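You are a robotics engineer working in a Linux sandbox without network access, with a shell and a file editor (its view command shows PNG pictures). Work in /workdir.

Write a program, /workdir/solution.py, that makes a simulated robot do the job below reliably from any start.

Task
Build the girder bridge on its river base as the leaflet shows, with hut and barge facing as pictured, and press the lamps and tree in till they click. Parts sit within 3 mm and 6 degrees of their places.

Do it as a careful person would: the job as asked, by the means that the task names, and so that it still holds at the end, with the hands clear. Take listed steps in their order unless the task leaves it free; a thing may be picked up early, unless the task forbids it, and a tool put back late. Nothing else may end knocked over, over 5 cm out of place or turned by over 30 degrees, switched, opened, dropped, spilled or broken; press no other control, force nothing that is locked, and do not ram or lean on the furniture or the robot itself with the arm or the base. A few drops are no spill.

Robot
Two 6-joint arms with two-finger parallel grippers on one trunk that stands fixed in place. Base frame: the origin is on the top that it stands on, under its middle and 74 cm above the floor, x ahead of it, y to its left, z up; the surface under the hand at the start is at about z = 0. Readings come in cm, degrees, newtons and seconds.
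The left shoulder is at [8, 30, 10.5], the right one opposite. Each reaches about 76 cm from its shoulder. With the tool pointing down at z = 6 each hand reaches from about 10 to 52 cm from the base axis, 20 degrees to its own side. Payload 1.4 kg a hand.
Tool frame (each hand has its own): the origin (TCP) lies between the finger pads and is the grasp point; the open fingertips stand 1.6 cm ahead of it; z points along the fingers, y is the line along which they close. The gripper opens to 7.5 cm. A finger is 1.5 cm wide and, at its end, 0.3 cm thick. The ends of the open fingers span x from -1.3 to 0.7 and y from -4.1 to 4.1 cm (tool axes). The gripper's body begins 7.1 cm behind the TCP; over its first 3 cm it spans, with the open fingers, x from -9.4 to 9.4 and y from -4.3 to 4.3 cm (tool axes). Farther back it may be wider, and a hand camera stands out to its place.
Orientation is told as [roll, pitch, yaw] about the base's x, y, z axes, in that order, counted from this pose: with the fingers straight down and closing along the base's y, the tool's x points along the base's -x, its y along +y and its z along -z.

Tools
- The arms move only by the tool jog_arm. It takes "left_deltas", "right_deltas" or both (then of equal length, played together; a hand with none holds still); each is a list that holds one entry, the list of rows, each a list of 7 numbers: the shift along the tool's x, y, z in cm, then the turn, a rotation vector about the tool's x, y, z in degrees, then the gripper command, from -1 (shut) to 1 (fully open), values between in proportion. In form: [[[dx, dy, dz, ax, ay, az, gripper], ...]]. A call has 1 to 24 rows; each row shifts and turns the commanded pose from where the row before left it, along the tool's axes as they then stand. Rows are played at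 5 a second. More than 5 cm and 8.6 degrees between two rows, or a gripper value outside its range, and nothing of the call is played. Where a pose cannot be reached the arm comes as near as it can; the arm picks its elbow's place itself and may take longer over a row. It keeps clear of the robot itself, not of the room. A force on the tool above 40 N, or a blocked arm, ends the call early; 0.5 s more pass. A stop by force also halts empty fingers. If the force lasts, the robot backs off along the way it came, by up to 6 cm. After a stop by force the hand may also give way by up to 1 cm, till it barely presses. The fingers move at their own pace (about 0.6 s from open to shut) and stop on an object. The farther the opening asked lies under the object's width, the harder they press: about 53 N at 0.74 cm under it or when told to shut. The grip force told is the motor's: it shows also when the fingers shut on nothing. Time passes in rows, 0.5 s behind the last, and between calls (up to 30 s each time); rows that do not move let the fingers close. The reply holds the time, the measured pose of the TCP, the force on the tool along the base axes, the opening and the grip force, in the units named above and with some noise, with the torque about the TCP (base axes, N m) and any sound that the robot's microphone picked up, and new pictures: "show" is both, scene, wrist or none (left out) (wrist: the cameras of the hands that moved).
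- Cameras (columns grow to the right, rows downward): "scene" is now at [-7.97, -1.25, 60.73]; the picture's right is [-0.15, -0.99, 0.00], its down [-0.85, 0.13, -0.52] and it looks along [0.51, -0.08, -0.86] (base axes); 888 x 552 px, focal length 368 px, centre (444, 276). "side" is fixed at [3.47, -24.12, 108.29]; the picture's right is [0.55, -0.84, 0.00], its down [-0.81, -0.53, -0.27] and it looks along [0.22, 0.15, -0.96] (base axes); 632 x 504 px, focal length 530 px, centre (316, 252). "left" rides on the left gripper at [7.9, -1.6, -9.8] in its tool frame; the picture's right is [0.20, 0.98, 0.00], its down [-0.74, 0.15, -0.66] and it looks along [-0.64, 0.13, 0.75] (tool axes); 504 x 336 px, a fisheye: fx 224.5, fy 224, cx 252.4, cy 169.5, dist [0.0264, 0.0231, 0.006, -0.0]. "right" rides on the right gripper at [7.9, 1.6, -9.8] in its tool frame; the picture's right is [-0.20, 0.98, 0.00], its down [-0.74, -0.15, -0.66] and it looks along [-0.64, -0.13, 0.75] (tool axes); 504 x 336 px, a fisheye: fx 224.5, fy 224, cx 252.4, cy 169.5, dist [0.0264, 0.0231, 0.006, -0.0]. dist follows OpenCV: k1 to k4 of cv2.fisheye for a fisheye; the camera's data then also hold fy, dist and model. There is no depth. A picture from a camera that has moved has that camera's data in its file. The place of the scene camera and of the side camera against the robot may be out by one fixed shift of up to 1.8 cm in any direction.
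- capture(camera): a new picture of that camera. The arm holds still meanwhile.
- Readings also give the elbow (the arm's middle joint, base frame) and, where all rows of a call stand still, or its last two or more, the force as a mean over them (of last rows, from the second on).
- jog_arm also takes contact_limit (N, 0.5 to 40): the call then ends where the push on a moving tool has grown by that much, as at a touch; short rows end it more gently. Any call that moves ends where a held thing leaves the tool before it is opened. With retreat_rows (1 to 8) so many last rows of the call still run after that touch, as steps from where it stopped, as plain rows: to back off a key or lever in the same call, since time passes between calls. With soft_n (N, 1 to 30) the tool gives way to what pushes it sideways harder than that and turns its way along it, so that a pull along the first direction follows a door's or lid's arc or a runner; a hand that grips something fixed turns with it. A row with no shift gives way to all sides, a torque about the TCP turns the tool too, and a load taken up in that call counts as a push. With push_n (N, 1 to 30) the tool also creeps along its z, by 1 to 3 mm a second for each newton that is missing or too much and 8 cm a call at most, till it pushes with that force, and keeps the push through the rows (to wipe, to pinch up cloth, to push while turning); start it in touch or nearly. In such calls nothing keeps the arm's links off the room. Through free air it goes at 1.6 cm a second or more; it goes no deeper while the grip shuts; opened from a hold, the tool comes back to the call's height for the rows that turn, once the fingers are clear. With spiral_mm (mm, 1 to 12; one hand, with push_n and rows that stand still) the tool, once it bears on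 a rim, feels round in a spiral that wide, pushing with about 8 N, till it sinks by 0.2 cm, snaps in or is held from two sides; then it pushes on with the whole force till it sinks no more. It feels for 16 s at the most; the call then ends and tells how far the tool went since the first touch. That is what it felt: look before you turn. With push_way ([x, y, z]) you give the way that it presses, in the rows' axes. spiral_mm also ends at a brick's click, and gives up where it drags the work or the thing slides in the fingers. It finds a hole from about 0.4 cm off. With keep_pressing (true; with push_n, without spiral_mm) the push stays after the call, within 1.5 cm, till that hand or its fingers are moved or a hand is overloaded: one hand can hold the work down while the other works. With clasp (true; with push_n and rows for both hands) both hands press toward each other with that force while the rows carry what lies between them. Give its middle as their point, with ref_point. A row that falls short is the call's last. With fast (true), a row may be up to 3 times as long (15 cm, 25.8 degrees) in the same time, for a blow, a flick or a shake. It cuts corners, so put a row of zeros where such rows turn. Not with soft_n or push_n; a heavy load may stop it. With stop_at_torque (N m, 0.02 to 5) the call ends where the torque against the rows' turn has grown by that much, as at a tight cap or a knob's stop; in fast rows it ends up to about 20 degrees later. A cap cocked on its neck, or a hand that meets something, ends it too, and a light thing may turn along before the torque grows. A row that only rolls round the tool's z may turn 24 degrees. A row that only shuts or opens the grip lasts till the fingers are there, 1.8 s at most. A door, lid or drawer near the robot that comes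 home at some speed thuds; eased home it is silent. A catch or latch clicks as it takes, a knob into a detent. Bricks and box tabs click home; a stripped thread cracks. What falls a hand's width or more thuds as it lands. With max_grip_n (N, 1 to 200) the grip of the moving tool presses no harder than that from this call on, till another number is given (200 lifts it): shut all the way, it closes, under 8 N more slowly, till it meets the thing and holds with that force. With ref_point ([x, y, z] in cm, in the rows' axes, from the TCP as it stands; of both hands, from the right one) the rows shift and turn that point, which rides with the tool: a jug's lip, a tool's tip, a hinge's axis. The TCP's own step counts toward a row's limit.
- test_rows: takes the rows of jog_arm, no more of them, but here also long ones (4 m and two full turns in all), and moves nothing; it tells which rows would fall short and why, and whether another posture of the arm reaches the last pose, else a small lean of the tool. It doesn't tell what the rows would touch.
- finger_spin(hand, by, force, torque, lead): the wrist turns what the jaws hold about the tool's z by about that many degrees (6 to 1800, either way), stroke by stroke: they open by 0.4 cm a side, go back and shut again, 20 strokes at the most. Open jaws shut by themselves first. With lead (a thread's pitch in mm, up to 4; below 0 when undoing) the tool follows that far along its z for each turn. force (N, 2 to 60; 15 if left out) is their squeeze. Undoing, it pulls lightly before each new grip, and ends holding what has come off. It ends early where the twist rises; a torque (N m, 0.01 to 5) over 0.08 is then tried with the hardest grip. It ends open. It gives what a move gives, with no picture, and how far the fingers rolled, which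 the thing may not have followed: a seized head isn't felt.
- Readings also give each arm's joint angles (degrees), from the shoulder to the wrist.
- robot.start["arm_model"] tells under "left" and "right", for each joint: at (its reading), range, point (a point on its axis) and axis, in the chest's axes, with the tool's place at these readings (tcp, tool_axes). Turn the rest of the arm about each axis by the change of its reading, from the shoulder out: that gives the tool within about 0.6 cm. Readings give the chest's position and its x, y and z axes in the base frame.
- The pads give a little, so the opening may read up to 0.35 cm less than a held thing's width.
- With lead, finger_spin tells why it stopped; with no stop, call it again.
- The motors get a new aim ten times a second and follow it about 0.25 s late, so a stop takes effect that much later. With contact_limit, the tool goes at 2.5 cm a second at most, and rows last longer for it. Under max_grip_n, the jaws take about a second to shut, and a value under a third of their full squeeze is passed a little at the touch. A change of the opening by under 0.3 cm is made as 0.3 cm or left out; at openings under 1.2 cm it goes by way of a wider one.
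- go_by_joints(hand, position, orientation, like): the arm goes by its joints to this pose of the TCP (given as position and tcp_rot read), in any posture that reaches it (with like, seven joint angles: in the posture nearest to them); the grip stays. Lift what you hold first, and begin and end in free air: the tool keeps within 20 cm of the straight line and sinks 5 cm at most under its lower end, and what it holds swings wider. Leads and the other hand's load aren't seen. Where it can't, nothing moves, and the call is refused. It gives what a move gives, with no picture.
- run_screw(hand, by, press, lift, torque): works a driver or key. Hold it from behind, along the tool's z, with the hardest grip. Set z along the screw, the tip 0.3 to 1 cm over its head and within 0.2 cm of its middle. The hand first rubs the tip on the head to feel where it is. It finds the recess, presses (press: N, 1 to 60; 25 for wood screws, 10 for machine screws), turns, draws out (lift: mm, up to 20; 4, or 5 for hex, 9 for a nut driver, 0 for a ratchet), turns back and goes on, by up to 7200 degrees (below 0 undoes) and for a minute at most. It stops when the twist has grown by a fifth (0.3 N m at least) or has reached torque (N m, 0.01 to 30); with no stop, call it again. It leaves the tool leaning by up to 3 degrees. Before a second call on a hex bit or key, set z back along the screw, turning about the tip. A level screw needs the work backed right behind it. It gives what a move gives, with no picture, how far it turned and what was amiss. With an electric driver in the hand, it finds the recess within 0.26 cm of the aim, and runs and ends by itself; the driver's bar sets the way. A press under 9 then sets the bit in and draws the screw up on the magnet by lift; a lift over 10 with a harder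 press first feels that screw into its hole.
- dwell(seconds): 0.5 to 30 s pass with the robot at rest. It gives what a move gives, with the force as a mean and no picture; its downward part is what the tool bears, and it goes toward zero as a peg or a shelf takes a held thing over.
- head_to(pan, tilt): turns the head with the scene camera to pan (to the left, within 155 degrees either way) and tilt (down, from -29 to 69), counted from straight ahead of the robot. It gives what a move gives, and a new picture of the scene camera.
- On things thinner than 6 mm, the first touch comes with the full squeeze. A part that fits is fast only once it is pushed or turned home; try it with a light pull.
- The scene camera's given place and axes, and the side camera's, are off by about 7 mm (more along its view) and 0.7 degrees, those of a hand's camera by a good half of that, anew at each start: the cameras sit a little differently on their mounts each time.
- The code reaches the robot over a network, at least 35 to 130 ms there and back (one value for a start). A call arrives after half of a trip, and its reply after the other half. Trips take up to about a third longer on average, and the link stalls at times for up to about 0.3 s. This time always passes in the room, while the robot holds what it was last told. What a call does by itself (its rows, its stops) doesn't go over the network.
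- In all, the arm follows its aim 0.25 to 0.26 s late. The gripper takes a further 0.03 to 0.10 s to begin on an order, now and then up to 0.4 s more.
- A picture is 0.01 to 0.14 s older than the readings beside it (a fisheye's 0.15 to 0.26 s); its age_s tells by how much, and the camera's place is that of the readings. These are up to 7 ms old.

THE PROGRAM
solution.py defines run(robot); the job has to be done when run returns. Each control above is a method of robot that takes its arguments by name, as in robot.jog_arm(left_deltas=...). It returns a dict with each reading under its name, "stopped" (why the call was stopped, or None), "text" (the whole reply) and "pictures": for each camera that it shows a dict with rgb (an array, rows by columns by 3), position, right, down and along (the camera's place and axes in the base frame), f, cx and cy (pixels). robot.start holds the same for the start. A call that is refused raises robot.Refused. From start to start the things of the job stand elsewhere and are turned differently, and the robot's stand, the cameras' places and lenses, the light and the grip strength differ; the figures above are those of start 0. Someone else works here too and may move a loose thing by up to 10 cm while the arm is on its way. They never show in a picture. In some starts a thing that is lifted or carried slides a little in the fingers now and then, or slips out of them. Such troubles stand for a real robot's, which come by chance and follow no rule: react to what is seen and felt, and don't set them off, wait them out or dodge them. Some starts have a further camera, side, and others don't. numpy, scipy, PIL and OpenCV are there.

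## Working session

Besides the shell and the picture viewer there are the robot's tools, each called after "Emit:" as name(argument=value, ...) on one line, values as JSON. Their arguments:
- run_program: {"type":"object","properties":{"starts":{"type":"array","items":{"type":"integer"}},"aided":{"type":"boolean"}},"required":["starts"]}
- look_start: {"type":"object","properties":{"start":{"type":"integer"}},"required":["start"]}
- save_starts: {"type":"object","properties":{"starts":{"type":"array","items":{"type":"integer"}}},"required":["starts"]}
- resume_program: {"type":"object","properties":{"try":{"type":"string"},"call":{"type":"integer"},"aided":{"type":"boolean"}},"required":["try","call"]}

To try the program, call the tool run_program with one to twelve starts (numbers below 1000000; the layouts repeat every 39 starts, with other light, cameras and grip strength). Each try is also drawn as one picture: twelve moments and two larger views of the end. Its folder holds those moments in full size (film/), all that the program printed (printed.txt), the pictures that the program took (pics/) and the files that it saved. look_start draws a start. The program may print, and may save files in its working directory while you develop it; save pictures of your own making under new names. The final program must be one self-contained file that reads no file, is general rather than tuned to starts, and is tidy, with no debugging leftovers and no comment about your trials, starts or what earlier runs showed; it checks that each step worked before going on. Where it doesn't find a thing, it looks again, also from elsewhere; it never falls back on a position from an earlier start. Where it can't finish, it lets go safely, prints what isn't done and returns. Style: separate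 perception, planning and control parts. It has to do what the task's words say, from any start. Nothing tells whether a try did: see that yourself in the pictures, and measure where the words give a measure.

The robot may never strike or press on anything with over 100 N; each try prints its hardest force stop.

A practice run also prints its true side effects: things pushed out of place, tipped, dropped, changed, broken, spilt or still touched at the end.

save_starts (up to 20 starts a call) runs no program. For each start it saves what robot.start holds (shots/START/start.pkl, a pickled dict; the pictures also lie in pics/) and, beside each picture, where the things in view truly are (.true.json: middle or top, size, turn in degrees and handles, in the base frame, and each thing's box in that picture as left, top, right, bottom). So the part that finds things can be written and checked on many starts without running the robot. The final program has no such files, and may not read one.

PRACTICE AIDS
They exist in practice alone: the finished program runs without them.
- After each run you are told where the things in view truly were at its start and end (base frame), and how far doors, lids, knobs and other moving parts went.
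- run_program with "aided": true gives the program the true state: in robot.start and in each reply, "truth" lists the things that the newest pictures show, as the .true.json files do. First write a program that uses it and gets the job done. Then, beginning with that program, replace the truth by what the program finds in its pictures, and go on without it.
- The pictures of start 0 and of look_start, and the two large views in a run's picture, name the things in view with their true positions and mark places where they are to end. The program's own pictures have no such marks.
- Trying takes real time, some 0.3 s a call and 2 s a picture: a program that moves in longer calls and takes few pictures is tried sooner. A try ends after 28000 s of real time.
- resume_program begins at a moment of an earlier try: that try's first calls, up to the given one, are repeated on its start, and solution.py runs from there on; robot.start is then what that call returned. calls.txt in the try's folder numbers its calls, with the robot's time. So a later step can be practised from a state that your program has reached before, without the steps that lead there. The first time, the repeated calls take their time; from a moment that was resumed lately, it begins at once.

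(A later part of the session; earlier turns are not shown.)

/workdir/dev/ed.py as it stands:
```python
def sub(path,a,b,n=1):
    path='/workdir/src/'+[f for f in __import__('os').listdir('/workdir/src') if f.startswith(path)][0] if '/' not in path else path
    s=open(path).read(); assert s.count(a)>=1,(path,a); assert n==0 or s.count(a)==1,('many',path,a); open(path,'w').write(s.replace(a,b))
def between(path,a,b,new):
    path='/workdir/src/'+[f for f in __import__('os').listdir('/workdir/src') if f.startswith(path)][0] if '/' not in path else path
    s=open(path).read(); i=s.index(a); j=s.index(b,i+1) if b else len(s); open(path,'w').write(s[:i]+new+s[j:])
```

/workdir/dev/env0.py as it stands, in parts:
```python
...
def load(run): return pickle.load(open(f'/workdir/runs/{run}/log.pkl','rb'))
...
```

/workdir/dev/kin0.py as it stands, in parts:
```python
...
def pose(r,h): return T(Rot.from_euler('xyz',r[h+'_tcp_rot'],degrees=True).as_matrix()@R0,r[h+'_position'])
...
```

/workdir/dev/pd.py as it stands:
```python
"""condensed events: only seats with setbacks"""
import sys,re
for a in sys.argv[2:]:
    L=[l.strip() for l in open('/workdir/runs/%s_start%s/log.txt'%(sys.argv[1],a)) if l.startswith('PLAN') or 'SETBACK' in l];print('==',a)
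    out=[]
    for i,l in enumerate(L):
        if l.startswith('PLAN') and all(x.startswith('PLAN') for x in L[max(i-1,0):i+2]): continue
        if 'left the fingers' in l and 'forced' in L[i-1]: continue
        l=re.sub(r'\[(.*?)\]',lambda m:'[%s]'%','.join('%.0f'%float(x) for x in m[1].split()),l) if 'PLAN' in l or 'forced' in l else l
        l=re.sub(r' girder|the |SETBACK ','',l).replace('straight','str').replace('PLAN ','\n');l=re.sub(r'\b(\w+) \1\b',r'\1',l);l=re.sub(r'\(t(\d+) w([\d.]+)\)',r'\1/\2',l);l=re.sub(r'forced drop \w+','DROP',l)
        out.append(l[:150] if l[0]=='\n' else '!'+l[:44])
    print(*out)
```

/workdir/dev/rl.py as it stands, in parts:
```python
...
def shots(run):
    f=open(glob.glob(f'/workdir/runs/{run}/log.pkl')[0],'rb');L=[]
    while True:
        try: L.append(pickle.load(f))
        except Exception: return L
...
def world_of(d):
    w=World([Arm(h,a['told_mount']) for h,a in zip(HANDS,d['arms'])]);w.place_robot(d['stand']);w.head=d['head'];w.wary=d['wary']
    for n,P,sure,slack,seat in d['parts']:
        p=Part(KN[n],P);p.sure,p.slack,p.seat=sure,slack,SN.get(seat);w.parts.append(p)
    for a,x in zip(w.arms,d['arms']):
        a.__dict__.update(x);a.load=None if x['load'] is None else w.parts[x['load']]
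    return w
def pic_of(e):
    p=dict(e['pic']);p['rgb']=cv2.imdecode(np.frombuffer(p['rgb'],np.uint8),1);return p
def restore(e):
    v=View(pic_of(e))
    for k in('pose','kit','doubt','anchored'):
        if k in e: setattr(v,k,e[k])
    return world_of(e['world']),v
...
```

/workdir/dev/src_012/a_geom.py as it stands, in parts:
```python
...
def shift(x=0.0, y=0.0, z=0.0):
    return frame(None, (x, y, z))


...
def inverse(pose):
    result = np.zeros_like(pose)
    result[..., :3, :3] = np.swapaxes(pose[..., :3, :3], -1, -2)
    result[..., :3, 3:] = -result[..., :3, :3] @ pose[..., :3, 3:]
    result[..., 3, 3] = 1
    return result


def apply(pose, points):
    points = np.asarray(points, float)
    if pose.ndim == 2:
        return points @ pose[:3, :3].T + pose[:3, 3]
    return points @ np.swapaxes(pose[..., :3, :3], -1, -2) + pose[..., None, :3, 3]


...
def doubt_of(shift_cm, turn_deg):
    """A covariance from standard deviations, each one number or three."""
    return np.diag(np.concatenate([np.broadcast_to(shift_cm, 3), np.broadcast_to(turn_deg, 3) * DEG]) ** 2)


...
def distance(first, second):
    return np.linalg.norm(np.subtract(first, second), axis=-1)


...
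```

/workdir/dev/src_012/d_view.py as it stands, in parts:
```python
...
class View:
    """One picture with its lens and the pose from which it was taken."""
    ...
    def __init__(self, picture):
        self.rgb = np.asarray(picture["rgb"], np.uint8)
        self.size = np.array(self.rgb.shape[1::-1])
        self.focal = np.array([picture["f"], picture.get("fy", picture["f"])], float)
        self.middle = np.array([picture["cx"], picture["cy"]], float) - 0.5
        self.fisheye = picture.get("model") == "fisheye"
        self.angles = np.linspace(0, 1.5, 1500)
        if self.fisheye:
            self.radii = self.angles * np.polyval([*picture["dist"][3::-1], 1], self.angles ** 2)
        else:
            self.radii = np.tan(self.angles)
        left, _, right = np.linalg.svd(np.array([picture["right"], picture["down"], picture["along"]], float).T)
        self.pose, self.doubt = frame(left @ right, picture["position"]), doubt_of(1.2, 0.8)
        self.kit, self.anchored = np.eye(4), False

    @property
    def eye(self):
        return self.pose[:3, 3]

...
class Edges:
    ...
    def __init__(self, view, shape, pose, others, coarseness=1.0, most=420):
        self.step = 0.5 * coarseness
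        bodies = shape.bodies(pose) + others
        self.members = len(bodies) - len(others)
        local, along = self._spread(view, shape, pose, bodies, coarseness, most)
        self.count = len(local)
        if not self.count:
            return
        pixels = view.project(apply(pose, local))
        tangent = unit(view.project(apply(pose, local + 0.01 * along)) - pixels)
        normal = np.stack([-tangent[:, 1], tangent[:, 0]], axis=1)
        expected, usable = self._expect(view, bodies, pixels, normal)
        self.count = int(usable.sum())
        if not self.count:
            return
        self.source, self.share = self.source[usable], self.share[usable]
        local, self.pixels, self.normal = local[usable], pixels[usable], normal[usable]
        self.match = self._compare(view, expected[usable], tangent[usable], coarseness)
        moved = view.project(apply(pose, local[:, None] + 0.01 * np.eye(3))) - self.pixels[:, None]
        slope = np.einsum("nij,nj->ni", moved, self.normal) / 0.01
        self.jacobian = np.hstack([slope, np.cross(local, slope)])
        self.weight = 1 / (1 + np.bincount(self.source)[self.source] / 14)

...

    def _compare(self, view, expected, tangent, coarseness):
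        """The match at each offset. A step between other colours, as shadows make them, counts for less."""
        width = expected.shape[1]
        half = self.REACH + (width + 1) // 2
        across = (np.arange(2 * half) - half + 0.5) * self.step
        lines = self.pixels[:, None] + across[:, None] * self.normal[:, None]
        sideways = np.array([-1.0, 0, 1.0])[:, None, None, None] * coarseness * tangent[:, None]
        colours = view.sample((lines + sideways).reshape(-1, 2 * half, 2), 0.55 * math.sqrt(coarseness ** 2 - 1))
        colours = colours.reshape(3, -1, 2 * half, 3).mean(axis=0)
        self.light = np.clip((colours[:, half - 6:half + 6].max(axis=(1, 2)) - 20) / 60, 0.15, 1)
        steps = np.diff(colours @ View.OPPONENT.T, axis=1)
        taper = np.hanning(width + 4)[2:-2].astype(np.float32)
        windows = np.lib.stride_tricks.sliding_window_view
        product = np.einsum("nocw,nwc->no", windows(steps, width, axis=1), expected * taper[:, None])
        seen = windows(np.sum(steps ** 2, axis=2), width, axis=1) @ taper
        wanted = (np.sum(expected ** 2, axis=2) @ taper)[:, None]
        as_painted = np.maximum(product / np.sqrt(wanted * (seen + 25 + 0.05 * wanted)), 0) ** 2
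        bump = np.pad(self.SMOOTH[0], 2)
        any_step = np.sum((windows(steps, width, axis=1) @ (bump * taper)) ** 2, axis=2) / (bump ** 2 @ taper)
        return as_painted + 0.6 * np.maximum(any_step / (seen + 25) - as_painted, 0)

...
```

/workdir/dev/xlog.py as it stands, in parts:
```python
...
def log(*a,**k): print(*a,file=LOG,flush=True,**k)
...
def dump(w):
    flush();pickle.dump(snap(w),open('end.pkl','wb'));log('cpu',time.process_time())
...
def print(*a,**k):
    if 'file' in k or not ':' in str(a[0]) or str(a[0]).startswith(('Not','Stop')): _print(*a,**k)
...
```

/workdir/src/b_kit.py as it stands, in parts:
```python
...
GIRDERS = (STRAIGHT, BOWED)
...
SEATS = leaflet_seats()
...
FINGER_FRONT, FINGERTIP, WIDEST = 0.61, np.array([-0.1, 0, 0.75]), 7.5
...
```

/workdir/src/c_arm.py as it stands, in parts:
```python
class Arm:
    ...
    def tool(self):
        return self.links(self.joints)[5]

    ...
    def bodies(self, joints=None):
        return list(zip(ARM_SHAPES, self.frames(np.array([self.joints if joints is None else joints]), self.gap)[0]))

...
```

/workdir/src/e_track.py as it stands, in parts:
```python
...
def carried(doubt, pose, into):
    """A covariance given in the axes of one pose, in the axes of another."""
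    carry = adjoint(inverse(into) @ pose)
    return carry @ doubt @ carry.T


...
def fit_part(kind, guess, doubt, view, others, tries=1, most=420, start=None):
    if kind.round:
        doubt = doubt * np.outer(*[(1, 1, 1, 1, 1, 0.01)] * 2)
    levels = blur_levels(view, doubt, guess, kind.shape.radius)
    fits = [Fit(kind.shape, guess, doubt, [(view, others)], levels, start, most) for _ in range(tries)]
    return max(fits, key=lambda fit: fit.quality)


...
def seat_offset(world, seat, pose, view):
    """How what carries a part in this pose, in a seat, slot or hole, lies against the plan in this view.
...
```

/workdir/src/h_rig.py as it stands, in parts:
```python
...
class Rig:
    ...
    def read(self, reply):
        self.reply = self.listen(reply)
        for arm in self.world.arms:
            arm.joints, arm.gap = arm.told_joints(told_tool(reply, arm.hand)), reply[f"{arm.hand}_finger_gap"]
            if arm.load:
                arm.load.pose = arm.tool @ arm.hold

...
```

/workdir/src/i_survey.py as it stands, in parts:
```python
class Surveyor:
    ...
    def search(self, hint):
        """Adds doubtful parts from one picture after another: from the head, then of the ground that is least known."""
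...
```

```bash
cd /workdir/dev; python pd.py 017 194 176 | cut -c1-220 | head -70; grep -n "NOTE" ../runs/017_start194/log.txt ../runs/017_start176/log.txt | cut -c12-260 | head -20
```

```text
== 194

rear right str [3,35,2] t2 11.8 l39/0.7 l*77/0.7 r*75/0.7 r30/0.7 t=763 !str does not come up !str does not come up 
rear right str [-5,35,2] t3 15.6 l30/0.7 l*36/0.7 r*44/0.7 r40/0.7 t=979 !str does not rest where it was put 
rear right str [-26,-8,0] t93 16.5 l10/2.2 l*90/2.2 r*41/0.7 r20/0.7 t=1125 !hand has met something 
rear right str [-26,-8,0] t92 19.7 l2/3.0 l*74/3.0 r*73/0.7 r11/0.7 t=1167 !str does not rest where it was put 
rear right str [-26,-10,0] t92 15.6 l10/2.2 l*29/2.2 r*70/0.7 r20/0.7 t=1424 !str does not rest where it was put 
rear right str [-5,-17,3] t91 17.1 l30/2.2 l*55/2.2 r*52/0.7 r11/0.7 t=1608 !str does not rest where it was put 
rear right str [-7,-13,3] t83 16.6 l27/3.0 l*70/3.0 r*51/0.7 r12/0.7 t=1822 !hand has met something 
rear right str [-7,-13,3] t83 18.6 l27/2.2 l*52/2.2 r*60/0.7 r12/0.7 t=1875 !str does not rest where it was put 
front right str [-6,-15,3] t92 15.3 r2/3.0 r*66/3.0 l*36/0.7 l40/0.7 t=2050 !str does not rest where it was put !stopped in row 7 (right hand): force on tool !there is no way to bring part there !cap !cap
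== 176

right pier [-27,-20,3] t0 6.0 r23/5.0 r20/5.0 t=401 !pier has slid in fingers 
right pier [-27,-20,8] t0 5.8 held r23/5.2 t=420 
rear right str [-9,35,2] t1 11.8 l41/0.7 l*83/0.7 r*72/0.7 r30/0.7 t=730 !str does not go in 
rear right str [5,-10,14] t1 16.1 held r*86/0.8 l*63/0.7 l*57/0.7 r*104/0.7 r10/0.7 t=1020 !fingers have not closed well on str 
rear right str [-25,14,26] t109 16.2 held r*90/0.8 l*56/0.7 l*62/0.7 r*100/0.7 r10/0.7 t=1066 !fingers have not closed well on str 
rear right str [-11,12,22] t115 16.1 held r*88/0.8 l*54/0.7 l*94/0.7 r*90/0.7 r10/0.7 t=1097 !fingers have not closed well on str 
rear right str [-14,5,22] t117 16.1 held r*82/0.8 l*67/0.7 l*66/0.7 r*102/0.7 r10/0.7 t=1125 !fingers have not closed well on str 
rear right str [-21,6,24] t105 16.1 held r*89/0.8 l*56/0.7 l*86/0.7 r*93/0.7 r10/0.7 t=1159 !fingers have not closed well on str 
rear right str [-26,2,27] t115 16.1 held r*77/0.8 l*67/0.7 l*64/0.7 r*96/0.7 r10/0.7 t=1189 !fingers have not closed well on str 
rear right str [-9,16,17] t104 16.1 held r*101/0.8 l*52/0.7 l*74/0.7 r*90/0.7 r10/0.7 t=1224 !str does not go in 
rear right str [5,-11,12] t16 3.1 held r27/0.8 t=1456 !str does not go in 
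rear right str [5,-10,14] t7 5.6 held r33/0.8 t=1581 !str does not go in 
rear right str [5,-11,15] t4 8.6 held r36/0.8 t=1714 !str does not go in 
rear right str [5,-11,15] t1 12.2 held r36/0.8 t=1836 
front middle bowed [-12,35,3] t0 2.0 l30/0.7 l30/0.7 t=2075 !bowed is not where it was 
front middle bowed [-12,35,3] t1 2.3 l31/0.7 l30/0.7 t=2099 
barge [16,35,2] t1 7.9 l15/2.2 l10/2.2 t=2176 !barge does not go in 
barge [-4,-0,6] t2 9.7 held l11/2.3 r10/2.2 r10/2.2 t=2354 !cap !cap
_start194/log.txt:1553:   927.6 r 5 contact_limit miss [-7.99  2.75 -9.62] F [ 7. -7. 10.] gap 0.59 NOTE right hand out of reach, approached as far as the arm can: row 3 (row 3: joint 4 at its end (1 is at the shoulder); short by 0.5 cm and 0.0 degr
_start194/log.txt:1555:   928.6 r 13 contact_limit miss [-16.82 -32.68 -36.93] F [ 9. -5. 11.] gap 0.59 NOTE right hand out of reach, approached as far as the arm can: row 2 (row 2: joint 4 at its end (1 is at the shoulder); short by 0.5 cm and 0.0 
_start194/log.txt:1564:   967.1 r 28 contact_limit miss [ 1.21 -5.82 31.77] F [ 0. -1.  0.] gap 0.59 NOTE stopped in row 20 (right hand): the force on the tool changed by as much as was asked; the commanded pose now lies on the row's line, as far al
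_start194/log.txt:2930:   2209.2 r 7 fast miss [ 5.64  0.23 29.93] F [-3. -1.  1.] gap 7.47 NOTE stopped in row 7 (right hand): the force on the tool passed its limit at 45 N (the readings are from after the stop); the commanded pose is now the meas
_start176/log.txt:5608:   2268.7 l 7 miss [12.25 -5.23 25.73] F [-4.  1. 13.] gap 2.11 NOTE stopped in row 3 (left hand): the force on the tool passed its limit at 42 N (the readings are from after the stop); the commanded pose is now the measured o
_start176/log.txt:5775:   2299.7 l 7 miss [ 8.31  2.55 24.39] F [-5.  4. 11.] gap 2.07 NOTE stopped in row 5 (left hand): the force on the tool passed its limit at 42 N (the readings are from after the stop); the commanded pose is now the measured o
_start176/log.txt:6049:   2346.8 l 6 miss [ 7.86 -5.49 19.77] F [-2.  2.  8.] gap 2.07 NOTE stopped in row 3 (left hand): the force on the tool passed its limit at 41 N (the readings are from after the stop); the commanded pose is now the measured o
```

```bash
cd /workdir/dev; cat lg.py; python lg.py 017 194 763 980 | cut -c1-200 | head -120; for s in 188 194 230 176; do tail -1 ../runs/017_start$s/log.txt; done
```

```text
"""lg.py RUN START t0 t1 [f]: compact log"""
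import sys,re
t=0;t0,t1=map(float,sys.argv[3:5])
for l in open('/workdir/runs/%s_start%s/log.txt'%tuple(sys.argv[1:3])):
    m=re.match(r'\s+([\d.]+) [lr] ',l)
    if m: t=float(m[1])
    if not t0<=t<=t1: continue
    if ' fit ' in l and (len(sys.argv)<6 or 'land' in l or 'group' in l): continue
    l=re.sub(r'\[(.*?)\]',lambda m:','.join('%.0f'%float(x) for x in m[1].split()) if re.fullmatch(r'[-+\d. e]*',m[1]) else m[0],l.strip()).replace('-0,','0,').replace('contact_limit','CL')
    if l.startswith('picture'): print(' #'+l.split()[1],end='')
    else: print('\n'+l[:130],end='')

772.3 l 19 fast miss 1,0,1 F 1,-1,2 gap 1.63
777.1 l 19 fast miss -1,1,-1 F -2,-2,0 gap 1.63
778.2 l 0 miss  F -1,-1,-1 gap 2.11 #141
780.5 l 5 miss 1,0,-1 F 1,2,0 gap 2.11 #142
781.9 l 1 miss -1,0,-1 F 4,2,-1 gap 2.11
783.1 l 1 miss 1,0,1 F -3,-2,0 gap 2.11
784.2 l 0 miss  F 1,1,0 gap 0.59
786.6 l 7 CL miss 0,-1,0 F 0,1,-2 gap 0.59 #143
788.7 l 4 fast miss 0,0,0 F -1,0,1 gap 0.59
793.7 l 22 fast miss 0,0,-1 F -1,1,-2 gap 0.59
799.8 l 23 fast miss 1,-1,1 F 2,0,-0 gap 0.59 #144
801.3 r 0 miss  F 0,-1,1 gap 2.74
808.5 r 30 fast miss 2,-1,1 F 1,0,1 gap 2.74
810.5 r 5 fast miss 0,1,0 F 0,0,1 gap 2.74 #145
813.3 r 8 miss 1,-1,-0 F -2,-1,1 gap 2.74 #146
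814.7 r 0 miss  F -1,-1,1 gap 0.63
815.9 l 0 miss  F 0,0,1 gap 2.7
818.5 l 8 miss 0,1,-0 F 2,-1,0 gap 2.7
825.2 l 26 fast miss 2,3,4 F 0,-3,-3 gap 2.7 #147
833.1 r 31 fast miss 1,-1,-0 F -2,0,-1 gap 0.59
836.8 r 14 fast miss 0,0,0 F -1,0,-1 gap 0.59 #148
844.2 l 27 fast miss -2,-1,3 F 1,-1,1 gap 2.7
845.5 l 0 miss  F -2,2,-1 gap 7.51 #149
848.7 r 10 miss -1,1,-0 F -2,0,-1 gap 0.59 #150 #151
WITNESS r23 0,1,1 0,-1,-0
misfit 1,13,13 -1,1,13 0,-1,-0
851.3 r 5 miss -2,0,-0 F 1,0,0 gap 0.59 #152 #153
WITNESS r23 0,5,0 0,-1,-0
misfit 6,11,12 -1,6,12 -1,-1,0
854.4 r 6 miss 1,-1,2 F 1,0,1 gap 0.59 #154 #155
WITNESS r23 0,-5,-1 0,1,0
misfit 5,12,13 1,-5,13 0,1,0
857.4 r 6 miss -1,-1,-1 F 2,0,1 gap 0.59 #156 #157
WITNESS r23 0,0,1 0,0,0
misfit 2,12,12 0,-2,12 0,0,-0
860.3 r 6 miss -1,0,-1 F 1,0,-0 gap 0.59 #158 #159
WITNESS r23 0,5,-0 0,-1,0
misfit 6,10,11 0,6,11 0,-1,-0
863.1 r 5 miss 0,0,2 F 0,1,1 gap 0.59 #160 #161
WITNESS r23 0,4,-1 0,1,-0
misfit 6,13,14 0,6,13 0,0,0
866.2 r 6 miss 0,3,4 F -1,1,4 gap 0.59 #162 #163
WITNESS r23 0,0,0 0,0,0
misfit 5,8,10 0,5,9 0,2,0
868.8 r 4 CL miss 0,-3,-5 F -1,0,-1 gap 0.59
870.6 r 4 miss -1,0,-1 F 2,0,1 gap 0.59 #164 #165
WITNESS r23 0,7,1 0,-1,0
misfit 6,10,11 0,6,11 0,-1,0
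873.4 r 6 miss -1,0,2 F 2,0,0 gap 0.59 #166 #167
WITNESS r23 0,5,-0 0,0,0
misfit 7,13,13 0,7,13 0,0,-0
876.4 r 6 miss -1,0,-2 F 3,-1,1 gap 0.59 #168 #169
WITNESS r23 0,0,0 0,0,0
misfit 1,10,10 -1,1,10 0,0,0
878.9 r 4 miss 0,1,6 F 0,-1,5 gap 0.59 #170 #171
WITNESS r23 0,6,1 0,-1,0
misfit 7,12,12 1,7,12 0,0,-0
881.9 r 5 CL miss 1,-1,-4 F -4,0,-1 gap 0.59
884.0 r 6 miss -1,3,8 F -2,-1,7 gap 0.59 #172 #173
WITNESS r22 0,0,0 0,0,0
misfit 3,21,23 1,2,22 0,2,-1
886.6 r 4 miss -1,2,7 F 0,-2,12 gap 0.59 #174 #175
WITNESS r22 0,0,0 0,0,0
misfit 3,20,22 0,3,21 0,2,-0
889.0 r 4 miss -1,4,7 F 1,-4,17 gap 0.59 #176 #177
WITNESS r22 0,1,-1 0,1,0
misfit 6,19,23 0,5,21 0,3,-0
891.7 r 5 miss -1,3,5 F 1,-3,20 gap 0.59 #178 #179
WITNESS r22 0,0,0 0,0,0
misfit 5,18,20 0,5,19 1,1,-0
894.1 r 4 miss 0,4,5 F 1,-2,22 gap 0.59 #180 #181
WITNESS r22 0,0,0 0,0,0
misfit 6,18,20 0,6,19 0,2,-0
896.9 r 4 miss 0,2,4 F 0,0,23 gap 0.59 #182 #183
WITNESS r23 0,0,0 0,0,0
misfit 6,17,19 0,6,18 0,2,0
900.1 r 8 miss -1,4,8 F 0,0,29 gap 0.59 #184 #185
WITNESS r23 0,0,0 0,0,0
misfit 6,18,22 1,6,20 1,3,-0
902.8 r 5 CL miss 1,1,-9 F 0,0,18 gap 0.59
904.8 r 5 miss 1,2,9 F 1,1,27 gap 0.59 #186 #187
WITNESS r23 0,0,0 0,0,0
misfit 2,14,15 0,-2,14 -1,1,-0
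907.6 r 5 miss -1,-2,-1 F 0,0,27 gap 0.59 #188 #189
WITNESS r22 0,1,9 0,2,-0
misfit 5,17,19 -2,5,18 -1,2,0
910.2 r 4 miss -2,2,3 F 0,2,29 gap 0.59 #190 #191
WITNESS r22 0,-1,2 0,0,0
misfit 2,17,18 -2,-2,18 0,1,0
912.7 r 4 miss 1,0,3 F -2,0,33 gap 0.59 #192 #193
WITNESS r23 0,1,-2 0,-1,-0
misfit 4,15,15 0,4,15 0,0,-1
915.4 r 5 miss 38,-8,-14 F 8,7,12 gap 0.59 #194 #195
WITNESS r27 0,0,-2 0,-1,-0
misfit 46,-13,-7 46,-10,-10 9,-5,0
920.8 r 18 miss 7,-22,-18 F 11,-2,7 gap 0.59 #196 #197
WITNESS r26 0,0,0 0,0,0
misfit 26,-18,-8 15,-25,-13 -1,-8,-4
925.5 r 14 miss 1,-8,-0 F 9,-6,9 gap 0.59 #198 #199
WITNESS r23 0,0,0 0,0,0
misfit 11,0,2 3,-11,1 1,-2,-1
927.6 r 5 CL miss -8,3,-10 F 7,-7,10 gap 0.59 NOTE right hand out of reach, approached as far as the arm can: row 3 (row 3: joint 
SETBACK the straight girder does not come up
928.6 r 13 CL miss -17,-33,-37 F 9,-5,11 gap 0.59 NOTE right hand out of reach, approached as far as the arm can: row 2 (row 2: jo
SETBACK the straight girder does not come up
929.5 r 0 miss  F 9,-6,12 gap 0.59 #200
946.7 l 6 fast miss -2,1,-2 F 0,0,-1 gap 7.51
953.4 l 26 fast miss 2,-3,-3 F 0,1,0 gap 7.51
962.6 r 38 fast miss 1,-15,-24 F 0,0,-0 gap 0.59
967.1 r 28 CL miss 1,-6,32 F 0,-1,0 gap 0.59 NOTE stopped in row 20 (right hand): the force on the tool changed by as much as was 
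968.5 r 0 miss  F 0,0,-0 gap 7.51
971.1 r 8 miss 0,0,-1 F 0,-1,-1 gap 7.51 #201
977.1 r 19 fast miss 1,1,1 F 1,1,-1 gap 7.51
978.9 r 4 fast miss -6,0,5 F -1,0,2 gap 7.47 #202
APPRAISE 1 str -> straight girder -26,-8,0 t93 trust 0.81 lead 1.55
PLAN rear right straight girder straight girder -5,35,2 t3 15.6 l(t30 w0.7) l*(t36 w0.7) r*(t44 w0.7) r(t40 w0.7) t=979
cpu 186.597084971
cpu 621.346181162
cpu 149.570983231
cpu 360.415233675
```

```bash
cd /workdir/dev; python lg.py 017 194 848 864 f | grep -v miss | cut -c1-100 | head -40; python rl.py 17_194:151p,151z,153z,155z,159z,161z,165z,167z,171z
```

```text
fit straight girder q0.50 n133/0.54 0,0,0,0,0,-0 #151
fit straight girder q0.43 n91/0.44 0,0,1,0,-1,0
fit straight girder q0.43 n91/0.44 0,0,1,0,-1,0
fit straight girder q0.47 n96/0.49 -5,0,1,0,-1,0
fit straight girder q0.47 n96/0.49 -5,0,1,0,-1,0
fit straight girder q0.47 n96/0.49 -5,0,1,0,-1,0
fit straight girder q0.47 n96/0.49 -5,0,1,0,-1,0
WITNESS r23 0,1,1 0,-1,-0
misfit 1,13,13 -1,1,13 0,-1,-0
fit straight girder q0.54 n139/0.60 0,0,0,0,0,-0 #153
fit straight girder q0.38 n91/0.39 0,0,0,0,-1,0
fit straight girder q0.38 n91/0.39 0,0,0,0,-1,0
fit straight girder q0.42 n95/0.44 -5,0,0,0,-1,-0
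fit straight girder q0.42 n95/0.45 -5,0,0,0,-1,0
fit straight girder q0.42 n95/0.45 -5,0,0,0,-1,0
fit straight girder q0.42 n95/0.45 -5,0,0,0,-1,0
WITNESS r23 0,5,0 0,-1,-0
misfit 6,11,12 -1,6,12 -1,-1,0
fit straight girder q0.42 n147/0.47 0,0,0,0,0,0 #155
fit straight girder q0.47 n113/0.50 1,0,-1,0,1,-0
fit straight girder q0.48 n113/0.50 1,0,-1,0,1,-0
fit straight girder q0.55 n108/0.58 5,0,-1,0,1,0
fit straight girder q0.55 n108/0.58 5,0,-1,0,1,0
fit straight girder q0.52 n118/0.56 -7,0,-1,0,1,-0
fit straight girder q0.52 n118/0.56 -7,0,-1,0,1,-0
WITNESS r23 0,-5,-1 0,1,0
misfit 5,12,13 1,-5,13 0,1,0
fit straight girder q0.52 n136/0.57 0,0,0,0,0,-0 #157
fit straight girder q0.48 n89/0.50 0,0,1,0,0,-0
fit straight girder q0.48 n89/0.50 0,0,1,0,0,-0
fit straight girder q0.48 n89/0.50 0,0,1,0,0,-0
fit straight girder q0.48 n89/0.50 0,0,1,0,0,-0
fit straight girder q0.53 n95/0.57 -8,0,1,0,-1,-0
fit straight girder q0.53 n95/0.57 -8,0,1,0,-1,-0
WITNESS r23 0,0,1 0,0,0
misfit 2,12,12 0,-2,12 0,0,-0
fit straight girder q0.53 n139/0.57 0,0,0,0,0,-0 #159
fit straight girder q0.36 n90/0.37 0,0,0,0,-1,-0
fit straight girder q0.36 n90/0.37 0,0,0,0,-1,0
```

View /workdir/v/a.png

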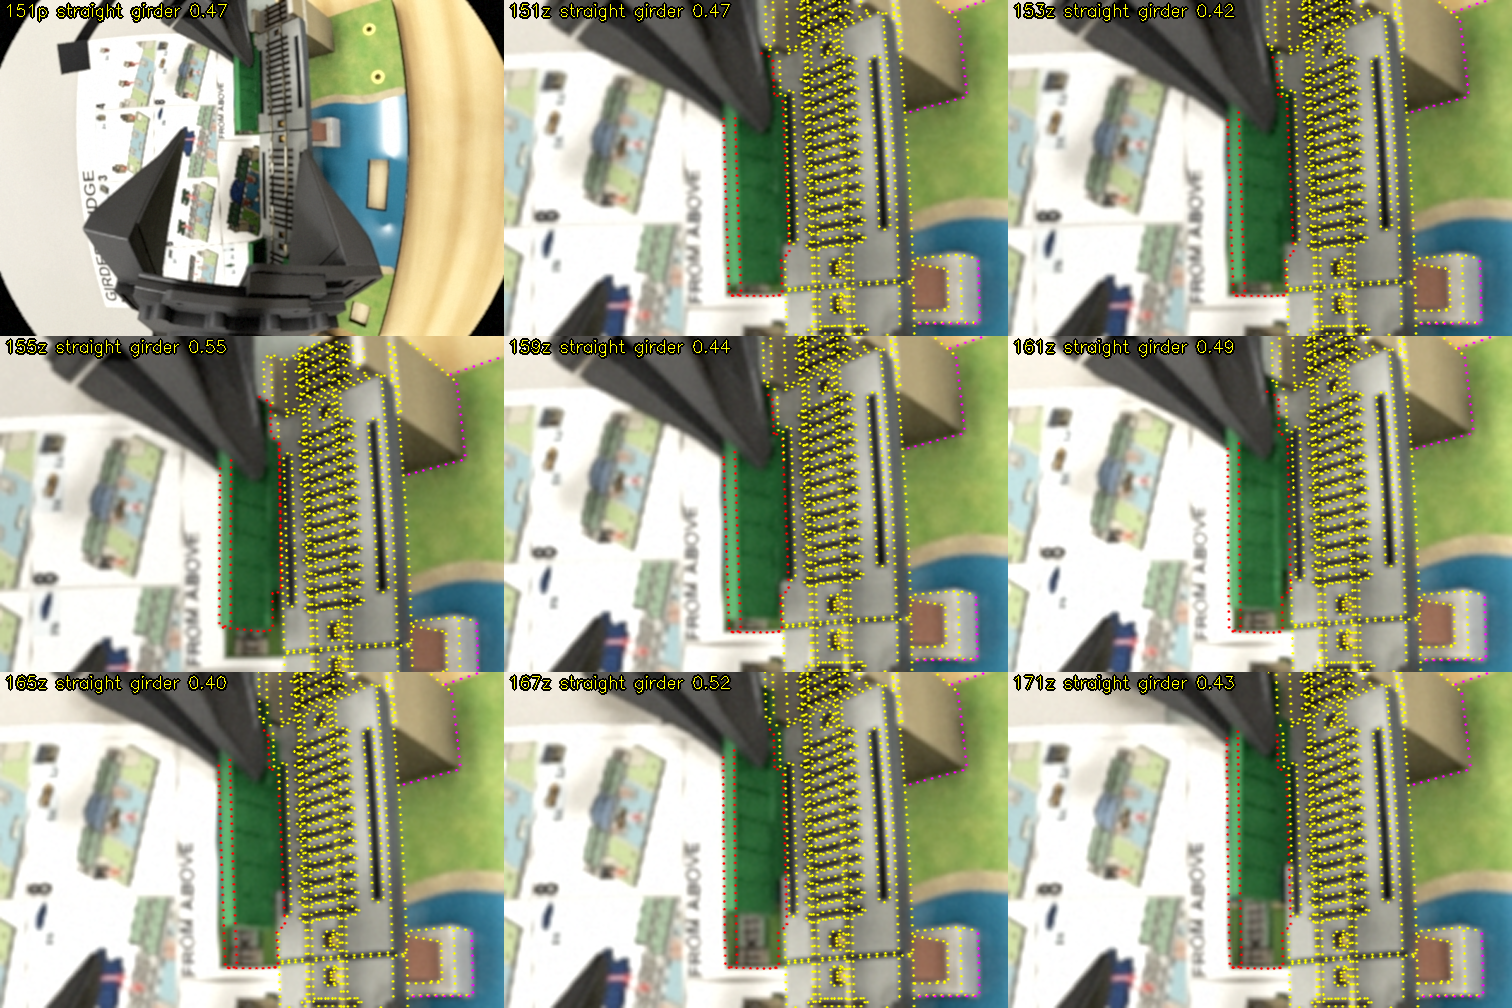

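```bash
cd /workdir/dev; cat > wi.py <<'E'
import re,glob,sys
for d in sorted(glob.glob('/workdir/runs/%s_start*'%sys.argv[1])):
    T=open(d+'/log.txt').read().split('\nPLAN ')
    for t in T:
        if 'WITNESS' not in t: continue
        out=[];F=None;W='';r=0;first=None
        for l in t.split('\n'):
            if 'picture' in l: pic=l.split()[1]
            m=re.search(r' F \[(.*?)\]',l)
            if m: F=[int(float(x)) for x in m.group(1).split()]
            m=re.match(r'  WITNESS r(\d+) \[(.*?)\]',l)
            if m: r=m[1];first=first or pic;W='%.1f'%float(m[2].split()[1])
            m=re.match(r'  misfit \[(.*?)\]',l)
            if m:
                b,lo,hi=map(float,m.group(1).split());h=(lo+hi)/2
                out.append(W+('' if h>10 else '(%.0f/%d)'%(h,F[2])));W=''
        print(d[-3:],t[:13],'*'*('*' in t.split('\n')[0]),'#'+first,'r'+r,' '.join(out)[:150])
E
python wi.py 017
```

```text
176 rear left str  #108 r20 0.2 0.1(4/1) -0.0(0/1)
176 front left st  #121 r20 -0.2(10/1) 0.0 -0.3(5/0) 0.1(0/4)
176 rear right st * #141 r22 1.4 2.2 1.1 1.1 1.5 1.8 0.2 1.2(10/1) 0.5 1.1 1.6 2.5 1.5 0.2 1.3 0.6(9/0) 1.9 1.4 0.1 -0.2 0.1 0.7(9/2) 0.0 -1.2 -9.0 7.9(10/15) -0.7(9/11) -0.5(10/1
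176 rear right st * #302 r21 0.0 0.0 0.0 0.0 0.0 2.5(5/19) -1.0(5/18) 0.0(8/3) 0.0 0.0(8/3) 0.0(10/10) 0.0 0.0 0.0 0.0 0.0 0.0 0.0(8/13) 0.0 0.0(9/1) 0.0 0.0 2.6(3/6) -0.5(3/7) 0.
176 rear right st  #385 r20 0.0 0.0 0.0 0.0(9/0) 4.0(7/3) 0.0 0.0 0.0 0.0 0.0 0.0 0.0 0.0 0.0(9/1) 0.0 0.0 0.0 0.0 0.0 3.7(7/5) 0.0 0.0 0.0 0.0 0.0 0.0 0.0 0.0
176 rear right st  #444 r20 0.0 0.0 0.0 0.0 0.0 0.0 0.0 -2.8(7/1) 0.0 0.0 0.3(7/2) 0.0 0.0 0.0 0.0 0.0 0.0 0.0 0.0(8/0) 0.0 0.0(7/4) 0.0 0.0 0.0 0.0 0.0 0.0 0.0 0.0 0.0 0.0
176 rear right st  #509 r20 0.0 0.0 0.0 0.0 0.0 0.0 0.0 0.0 0.0 0.0 0.0(8/1) 0.0 0.0 0.0 0.0(8/1) 0.0 0.0(8/4) 0.0 0.0 0.0 0.0 0.0 0.0 0.0 0.0 0.0 0.0 0.0
176 rear right st  #568 r24 0.7 -2.5 -2.5 -2.9 -3.1 -3.9 -3.1(6/1) -1.5(5/6) -4.7 0.0 -5.2(6/2) -3.1 -1.4 -2.0 -0.3 0.5(6/3) 0.0(0/5)
176 front right s  #609 r18 -1.7 -0.2 -0.2 0.5(8/7) 0.0(7/2) -0.2 0.2 -0.2 0.0 0.2(1/2) 0.2(1/1)
176 rear middle b  #638 r26 0.1(10/1) -0.0 -0.0 0.0(4/-1) 0.0(-0/2)
176 front middle   #659 r17 -0.7 -0.5 0.2 -0.1(3/2) 0.5(1/3)
176 barge barge [  #685 r25      (5/32)   (4/31) -2.3 -3.8 -3.7 -5.0 -6.7 -6.8 1.0 0.3 0.4 -2.6 1.2 -2.8 -2.3 -2.6 -2.6 -2.1 1.6 -2.6 -1.9 -0.8 -1.9 -2.1 -4.1 -3.8 -4.2 -4.8 -5.6
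188 rear left str  #120 r22 0.5 -0.0 -0.2(6/3) -0.1(-0/5)
188 front left st  #135 r22 0.0 0.0(5/1) -0.7(0/10)
188 rear right st * #152 r20 -1.1 -0.3 0.1 0.2 -0.2(6/3) -0.1(0/4)
188 front right s  #171 r17 1.7(6/7) 0.0(2/1) -5.5 0.3 -0.5 -0.1 -0.2(6/1) 0.3(-0/5)
188 rear middle b  #194 r23 -2.6(10/1) -0.3 -0.2 0.0 -0.4 0.5(2/0) -0.2(0/1)
188 front middle   #215 r21 -0.6 0.1 -0.4 0.9(2/2) 0.1(2/0)
194 rear left str  #115 r23 -0.5 -0.1(7/5) 0.0 0.1(3/1) 0.0(-0/2)
194 front left st  #132 r26 0.3 0.3 -0.4(3/1) 0.2(1/1)
194 rear right st * #151 r23 0.7 5.5 -5.4 -0.3 5.3 4.2 0.0(9/4) 7.1 5.5 0.0 6.1 0.0 0.0 0.9 0.0 0.0 0.0 0.0 0.0 1.2 -1.3 0.8 -0.0(-10/12) 0.0(-13/7) 0.0(1/9)
194 rear right st * #213 r24 0.3 0.8 0.7 -1.1(3/0) -0.1(0/0)
194 rear right st * #242 r25 0.5 -0.2 0.1 -0.7(1/1) 0.3(-1/1)
194 rear right st * #276 r24 -1.2(5/1) -1.4 -0.6 -0.5 0.5 -0.3(3/1) 0.0(-0/1)
194 rear right st * #307 r28 -0.4 -0.1 0.0 -0.1(1/1) 0.0(1/0)
194 rear right st * #342 r35 -0.7 0.2(4/1) 0.0(-0/1)
194 front right s * #366 r17 -1.2 -0.1 0.8(1/1) -0.2(0/1)
230 rear left str  #117 r23 0.6 0.2 -0.1(4/1) 0.1(0/4)
230 front left st  #132 r20 -0.1 -0.2 0.4(2/2) 0.1(-0/1)
230 rear right st  #147 r31 0.0 -0.0 0.0(3/0) 0.0(-0/1)
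230 front right s  #166 r27 0.8 0.1 -0.1(3/1) -0.1(1/4)
230 rear middle b  #181 r28 -0.2 -0.2 -0.1(5/1) -0.5(-1/2)
230 front middle   #196 r24 -0.3 -0.1(4/1) -0.1(0/4)
```

```bash
cd /workdir/dev; cat > e2.py <<'E'
from ed import *
sub('d_','        self.kit, self.anchored = np.eye(4), False\n','        self.kit, self.anchored, self.backdrop = np.eye(4), False, None\n')
sub('d_','''        self.match = self._compare(view, expected[usable], tangent[usable], coarseness)
''','''        compare = functools.partial(self._compare, expected[usable], tangent[usable], coarseness)
        there_before = compare(view.backdrop) if view.backdrop else 0
        self.match = np.maximum(compare(view) - there_before, 0)
''')
sub('d_','def _compare(self, view, expected, tangent, coarseness):','def _compare(self, expected, tangent, coarseness, view):')
E
python e2.py; grep -n anchored ../src/*.py; cat > t96.py <<'E'
"""gather witness cases: view, backdrop, world, guess from the original grip"""
from rl import *
C=[]
for d in sorted(glob.glob('/workdir/runs/%s_start*'%sys.argv[2]))[int(sys.argv[1])::2]:
    L=shots(d.split('/')[-1]);seq=None
    for i,e in enumerate(L):
        w=world_of(e['world']);h=next((a for a in w.arms if a.load and a.load.kind in GIRDERS),None)
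        if not h or not e['hand']: seq=None;continue
        if e['hand']==h.hand: continue
        fits=[f[0] for f in e['fits']]
        if 'group' not in fits:
            seat=min([s for s in SEATS if s.kind is h.load.kind],key=lambda s:distance(s.pose[:2,3],h.load.pose[:2,3]))
            seq=dict(name=d[-3:]+' '+seat.name[:11]+' #%d'%i,back=e,hold=h.firm_hold,seat=seat.name,cases=[],rise=h.load.pose[2,3]-seat.pose[2,3]);C.append(seq);continue
        if not seq or len(seq['cases'])>=10: continue
        w1,v1=restore(L[i-1]);w,v=restore(e)
        off=seat_offset(w,seat,seat.pose,v)@inverse(seat_offset(w1,seat,seat.pose,v1))
        seq['cases'].append((i,e,off))
pickle.dump([s for s in C if s['cases']],open('wc%s_%s.pkl'%(sys.argv[2],sys.argv[1]),'wb'))
E
cat > t97.py <<'E'
from rl import *
for s in pickle.load(open('wc%s_%s.pkl'%(sys.argv[2],sys.argv[1]),'rb')):
    out=[]
    for i,e,off in s['cases']:
        w,v=restore(e);v.backdrop=View(pic_of(s['back']));h=next(a for a in w.arms if a.load);p=h.load
        guess,tip=off@h.tool@s['hold'],off@h.tool@shift(*FINGERTIP)
        F=[fit_part(p.kind,guess,carried(doubt_of((a,.04,a),(.6,b,.6)),tip,guess),v,w.bodies([p]),2) for a,b in((.1,1.5),(.35,6),(.9,15))]
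        o=[]
        for f in F:
            x=(apply(f.pose,[0,0,.5])-apply(guess,[0,0,.5]))[1]*10
            if not o or abs(x-o[-1][0])>.6 and f.quality>o[-1][1]: o.append((x,f.quality))
        out.append('/'.join('%.1f:%.0f'%(x,q*100) for x,q in o))
    print(s['name'],'h%.0f'%s['rise'],' '.join(out))
E
export OMP_NUM_THREADS=1 OPENBLAS_NUM_THREADS=1; two(){ s=$1; shift; (python $s 0 "$@" > o0.txt 2>&1 & python $s 1 "$@" > o1.txt 2>&1; wait); cat o0.txt o1.txt; }; time two t96.py 017; time two t97.py 017
cat > two.sh <<'E'
#!/bin/bash
export OMP_NUM_THREADS=1 OPENBLAS_NUM_THREADS=1; s=$1; shift; (python $s 0 "$@" > o0.txt 2>&1 & python $s 1 "$@" > o1.txt 2>&1; wait); cat o0.txt o1.txt
E
chmod +x two.sh
```

```text
../src/d_view.py:23:        self.kit, self.anchored, self.backdrop = np.eye(4), False, None
../src/e_track.py:74:        view.kit, view.anchored = view.pose @ inverse(seen), True
176 rear left s #106 h5 0.3:27 0.5:47 0.5:44
176 front left  #119 h3 -0.2:34 -0.2:33 -0.4:29 -0.3:33
176 rear right  #139 h5 -0.1:30 -0.1:41 0.0:34 -0.2:32 0.1:35 0.1:35 -0.3:34 -0.0:34 0.1:36 -0.1:35
176 rear right  #300 h3 0.6:8/-1.4:13/-4.4:19 0.4:8/-3.4:20 0.4:9/-3.9:21/-6.2:23 -0.1:8/-3.7:24/-7.5:26 -1.3:11/-7.0:26 -1.3:9/-4.6:21/-7.5:23 -0.7:9/-5.3:17/-8.4:23 -0.3:9/-3.7:12/-7.0:23 -2.7:6/-5.0:25 0.5:8/-4.0:16/-3.0:24
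176 rear right  #383 h4 -0.6:14/-6.7:19 0.8:14/-4.4:21/-1.6:22 -1.0:14/-3.0:23 0.3:19/-2.3:20 -0.1:15/-4.3:19 1.7:20/1.1:21 -1.4:19 0.7:16/-0.2:23 -2.2:20 1.3:17/-1.6:25/-7.4:27
176 rear right  #442 h5 -1.6:18 -0.2:14/1.7:14/7.0:17 -0.6:14/0.6:19/5.9:20 -0.5:17 -1.7:18/3.4:19 0.1:23 -0.1:19/-4.8:21/1.4:22 1.4:28 -0.6:22/-2.2:26 -2.4:25
176 rear right  #507 h5 -1.1:12/0.5:13/-1.0:13 0.3:13/2.6:14 -0.9:15/0.9:18 0.0:15 -1.1:19/-5.8:22 -0.9:17/-6.2:18 -0.6:20/-5.1:23 -1.7:19 1.2:20 -0.8:22
176 rear right  #566 h5 -0.3:7/-1.7:8/-7.4:13 -0.7:11/-1.6:11 -0.8:10/-3.5:10 -0.5:11 0.4:10/1.5:11/3.3:12 -0.0:9/-1.1:14 0.5:11/-3.8:14 -0.3:12/-5.0:14/-5.8:15 -1.0:10/-2.2:11/-10.7:13 -0.1:10/2.9:10
176 front right #607 h2 -1.4:29 -1.8:27 -1.9:44 -1.3:36 -1.5:34 -1.3:42 -1.4:46 -1.5:46 -1.4:48 0.3:42
176 rear middle #636 h4 -0.6:32 -0.2:34 -0.4:36 -0.2:40 0.2:27
176 front middl #657 h2 -0.7:34 -0.9:30 -0.4:32 0.1:34/-0.8:37 -0.5:33
194 rear left s #113 h4 -0.6:30 -0.8:31 -0.6:46 -0.4:47 -0.5:45
194 front left  #130 h2 0.5:30 0.7:30 0.2:32 0.4:31
194 rear right  #149 h4 0.7:30 0.8:21 0.9:34 0.3:36 0.2:23 0.6:31 0.7:27 1.0:20 0.4:34 0.4:28
194 rear right  #211 h3 0.7:44 0.5:44 -0.2:45 0.1:35 0.4:41
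194 rear right  #240 h4 1.0:38 0.4:36 0.8:31 -0.1:33 -0.0:30
194 rear right  #274 h4 -0.4:16/-2.5:39 -1.6:33/-2.3:36 -1.1:20/-2.8:38 -1.8:29/-2.5:34 -0.7:20/-3.1:38 -1.8:20/-3.5:52 -1.8:22/-3.6:39
194 rear right  #305 h2 -0.3:38 -0.4:40 -0.4:38 -0.6:38 -0.6:39
194 rear right  #340 h3 -0.5:31 -0.7:35 -0.3:33
194 front right #364 h2 -1.1:32 -1.3:42 -0.5:44 -0.8:42
188 rear left s #118 h3 0.4:42 0.6:44 0.5:35 0.1:54
188 front left  #133 h3 -0.9:28 -1.0:30 -0.8:24
188 rear right  #150 h5 -0.8:41 -0.8:41 -0.9:39 -0.9:36 -0.9:39 -0.8:40
188 front right #169 h3 2.3:28/0.4:31/-4.0:36 0.2:14/-2.6:40 1.4:40/-3.8:44 1.6:33/-3.0:44 0.6:31/-3.3:42 1.5:34/-3.5:42 1.6:32/-3.7:37 -0.2:12/4.7:36
188 rear middle #192 h2 -2.6:50 -2.2:46 -2.4:49/-3.3:51 -2.7:45/-3.4:46 -2.6:47 -2.0:42/-2.8:42 -2.2:39/-3.2:42
188 front middl #213 h2 -0.7:34 -0.5:41 -0.5:40 0.1:38 0.4:36
230 rear left s #115 h2 1.1:32 1.0:41 0.8:44 0.8:59
230 front left  #130 h2 0.0:35 -0.0:33 -0.1:36 0.2:33
230 rear right  #145 h2 -0.5:27 0.0:27 -0.4:42 -0.7:39
230 front right #164 h3 0.6:39 0.5:42 0.5:37 0.5:39
230 rear middle #179 h2 -0.1:35 -0.2:36 0.0:40 -0.3:41
230 front middl #194 h5 0.0:40 -0.3:38 -0.4:30
real	0m34.640s
user	0m45.100s
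sys	0m1.811s

real	1m10.378s
user	1m31.615s
sys	0m7.747s
```

```bash
cd /workdir/dev; python - <<'E'
from ed import *
sub('d_','''        self.match = np.maximum(compare(view) - there_before, 0)
''','''        self.match = compare(view)
        self.match -= 0.65 * np.minimum(there_before, self.match)
''')
E
./two.sh t97.py 017 | cut -c1-170
```

```text
176 rear left s #106 h5 0.3:34 0.5:49 0.4:49
176 front left  #119 h3 -0.2:38 -0.1:39 -0.4:34 -0.4:38
176 rear right  #139 h5 0.0:33 -0.1:44 0.0:39 -0.1:37 0.1:38 0.1:39 -0.2:37 0.0:38 0.1:42 -0.1:38
176 rear right  #300 h3 -0.2:11/-4.3:23 0.4:13/-3.5:24 -1.6:11/-3.7:24 -0.3:11/3.1:25/-7.8:28 -1.2:13/2.2:25 0.6:11/2.2:25 -0.5:10/-5.2:21/4.4:26 -0.3:11/-3.0:18 -1.4:8/-
176 rear right  #383 h4 -0.5:15/-1.4:18/5.6:20 0.9:20/-3.9:22 -0.7:17/-5.0:23 -0.6:20/5.3:25 -0.3:21/3.3:27 1.6:23 -1.3:22 0.9:20/-0.1:26 -2.1:23 1.6:22/0.3:28
176 rear right  #442 h5 -2.7:21/-3.6:22 -0.1:17/-3.3:20 -0.6:16/-5.5:20/6.0:22 -0.5:19 1.1:16/-1.5:20/4.0:20 0.3:26 -0.1:19/-3.1:26 1.6:31 -0.8:23/-1.6:28 -2.4:26
176 rear right  #507 h5 -0.8:16/-5.3:21 0.2:17 -0.8:18/0.4:21 -0.1:17 -1.2:22 -0.9:20 -0.3:20/2.0:21 -1.8:21 1.2:22 -0.8:24/-11.5:32
176 rear right  #566 h5 0.5:17 -1.7:16/-2.3:17 1.4:14/-4.4:16 -1.0:15/-7.2:20 1.2:16 -0.6:15/2.7:20 0.8:15/-4.0:19 -0.2:16/-6.7:22 -1.1:16/-1.8:18/6.6:18 -0.2:12/2.4:13
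176 front right #607 h2 -1.6:35 -1.8:33 -1.8:46 -1.3:40 -1.5:37 -1.5:44 -1.4:48 -1.6:48 -1.5:50 0.3:44
176 rear middle #636 h4 -0.4:35 -0.2:38 -0.4:40 -0.3:42 0.1:36
176 front middl #657 h2 -0.7:38 -1.0:35 -0.5:35 -0.8:41 -0.4:35
194 rear left s #113 h4 -0.6:35 -0.7:39 -0.6:52 -0.4:52 -0.5:51
194 front left  #130 h2 0.4:34 0.6:34 0.2:35 0.5:33
194 rear right  #149 h4 0.6:33 0.7:27 0.9:40 0.3:40 0.2:27 0.9:37 0.7:30 0.7:27 0.4:40 0.4:31
194 rear right  #211 h3 0.6:48 0.4:48 -0.2:48 0.1:41 0.5:44
194 rear right  #240 h4 1.0:44 0.4:42 0.8:38 -0.2:37 0.1:36
194 rear right  #274 h4 -1.7:39/-2.4:43 -1.0:25/-2.7:39 -1.7:38/-3.0:43 -1.7:32/-3.8:38 -1.0:22/-3.1:42 -2.9:50/-3.5:55 -1.8:24/-3.6:46
194 rear right  #305 h2 -0.3:43 -0.4:44 -0.4:43 -0.6:42/0.0:43 -0.7:42/-0.0:46
194 rear right  #340 h3 -0.6:36 -0.6:38 -0.3:39
194 front right #364 h2 -1.1:37 -1.4:45 -0.5:46 -0.8:44
188 rear left s #118 h3 0.5:46 0.5:48 0.5:41 0.1:57
188 front left  #133 h3 -0.9:30 -1.0:31 -0.6:30
188 rear right  #150 h5 -0.8:43 -0.9:42 -0.9:41 -0.9:41 -0.9:40 -1.0:44
188 front right #169 h3 2.2:32/0.7:34/-4.1:40 0.4:16/-2.7:44 1.0:43/-3.7:47 1.6:36/-3.0:47 0.7:34/-3.3:45 1.6:37/-3.5:45 1.5:36/-3.9:41 0.3:14/-1.0:40/-3.5:44
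188 rear middle #192 h2 -2.6:55 -2.5:52 -2.5:52/-3.2:55 -3.0:52 -2.8:51 -2.2:44/-2.9:46 -2.2:42/-3.2:46
188 front middl #213 h2 -0.6:38 -0.4:44 -0.5:43 0.2:43 0.3:42
230 rear left s #115 h2 1.0:35 0.9:45 0.8:50 0.8:64
230 front left  #130 h2 -0.0:39 -0.1:36 -0.1:39 0.1:37
230 rear right  #145 h2 -0.4:30 0.1:34 -0.3:45 -0.6:43
230 front right #164 h3 0.6:47 0.5:48 0.5:44 0.4:43
230 rear middle #179 h2 -0.1:38 -0.3:39 -0.0:44 -0.4:45
230 front middl #194 h5 -0.1:44 -0.3:43 -0.4:33
```

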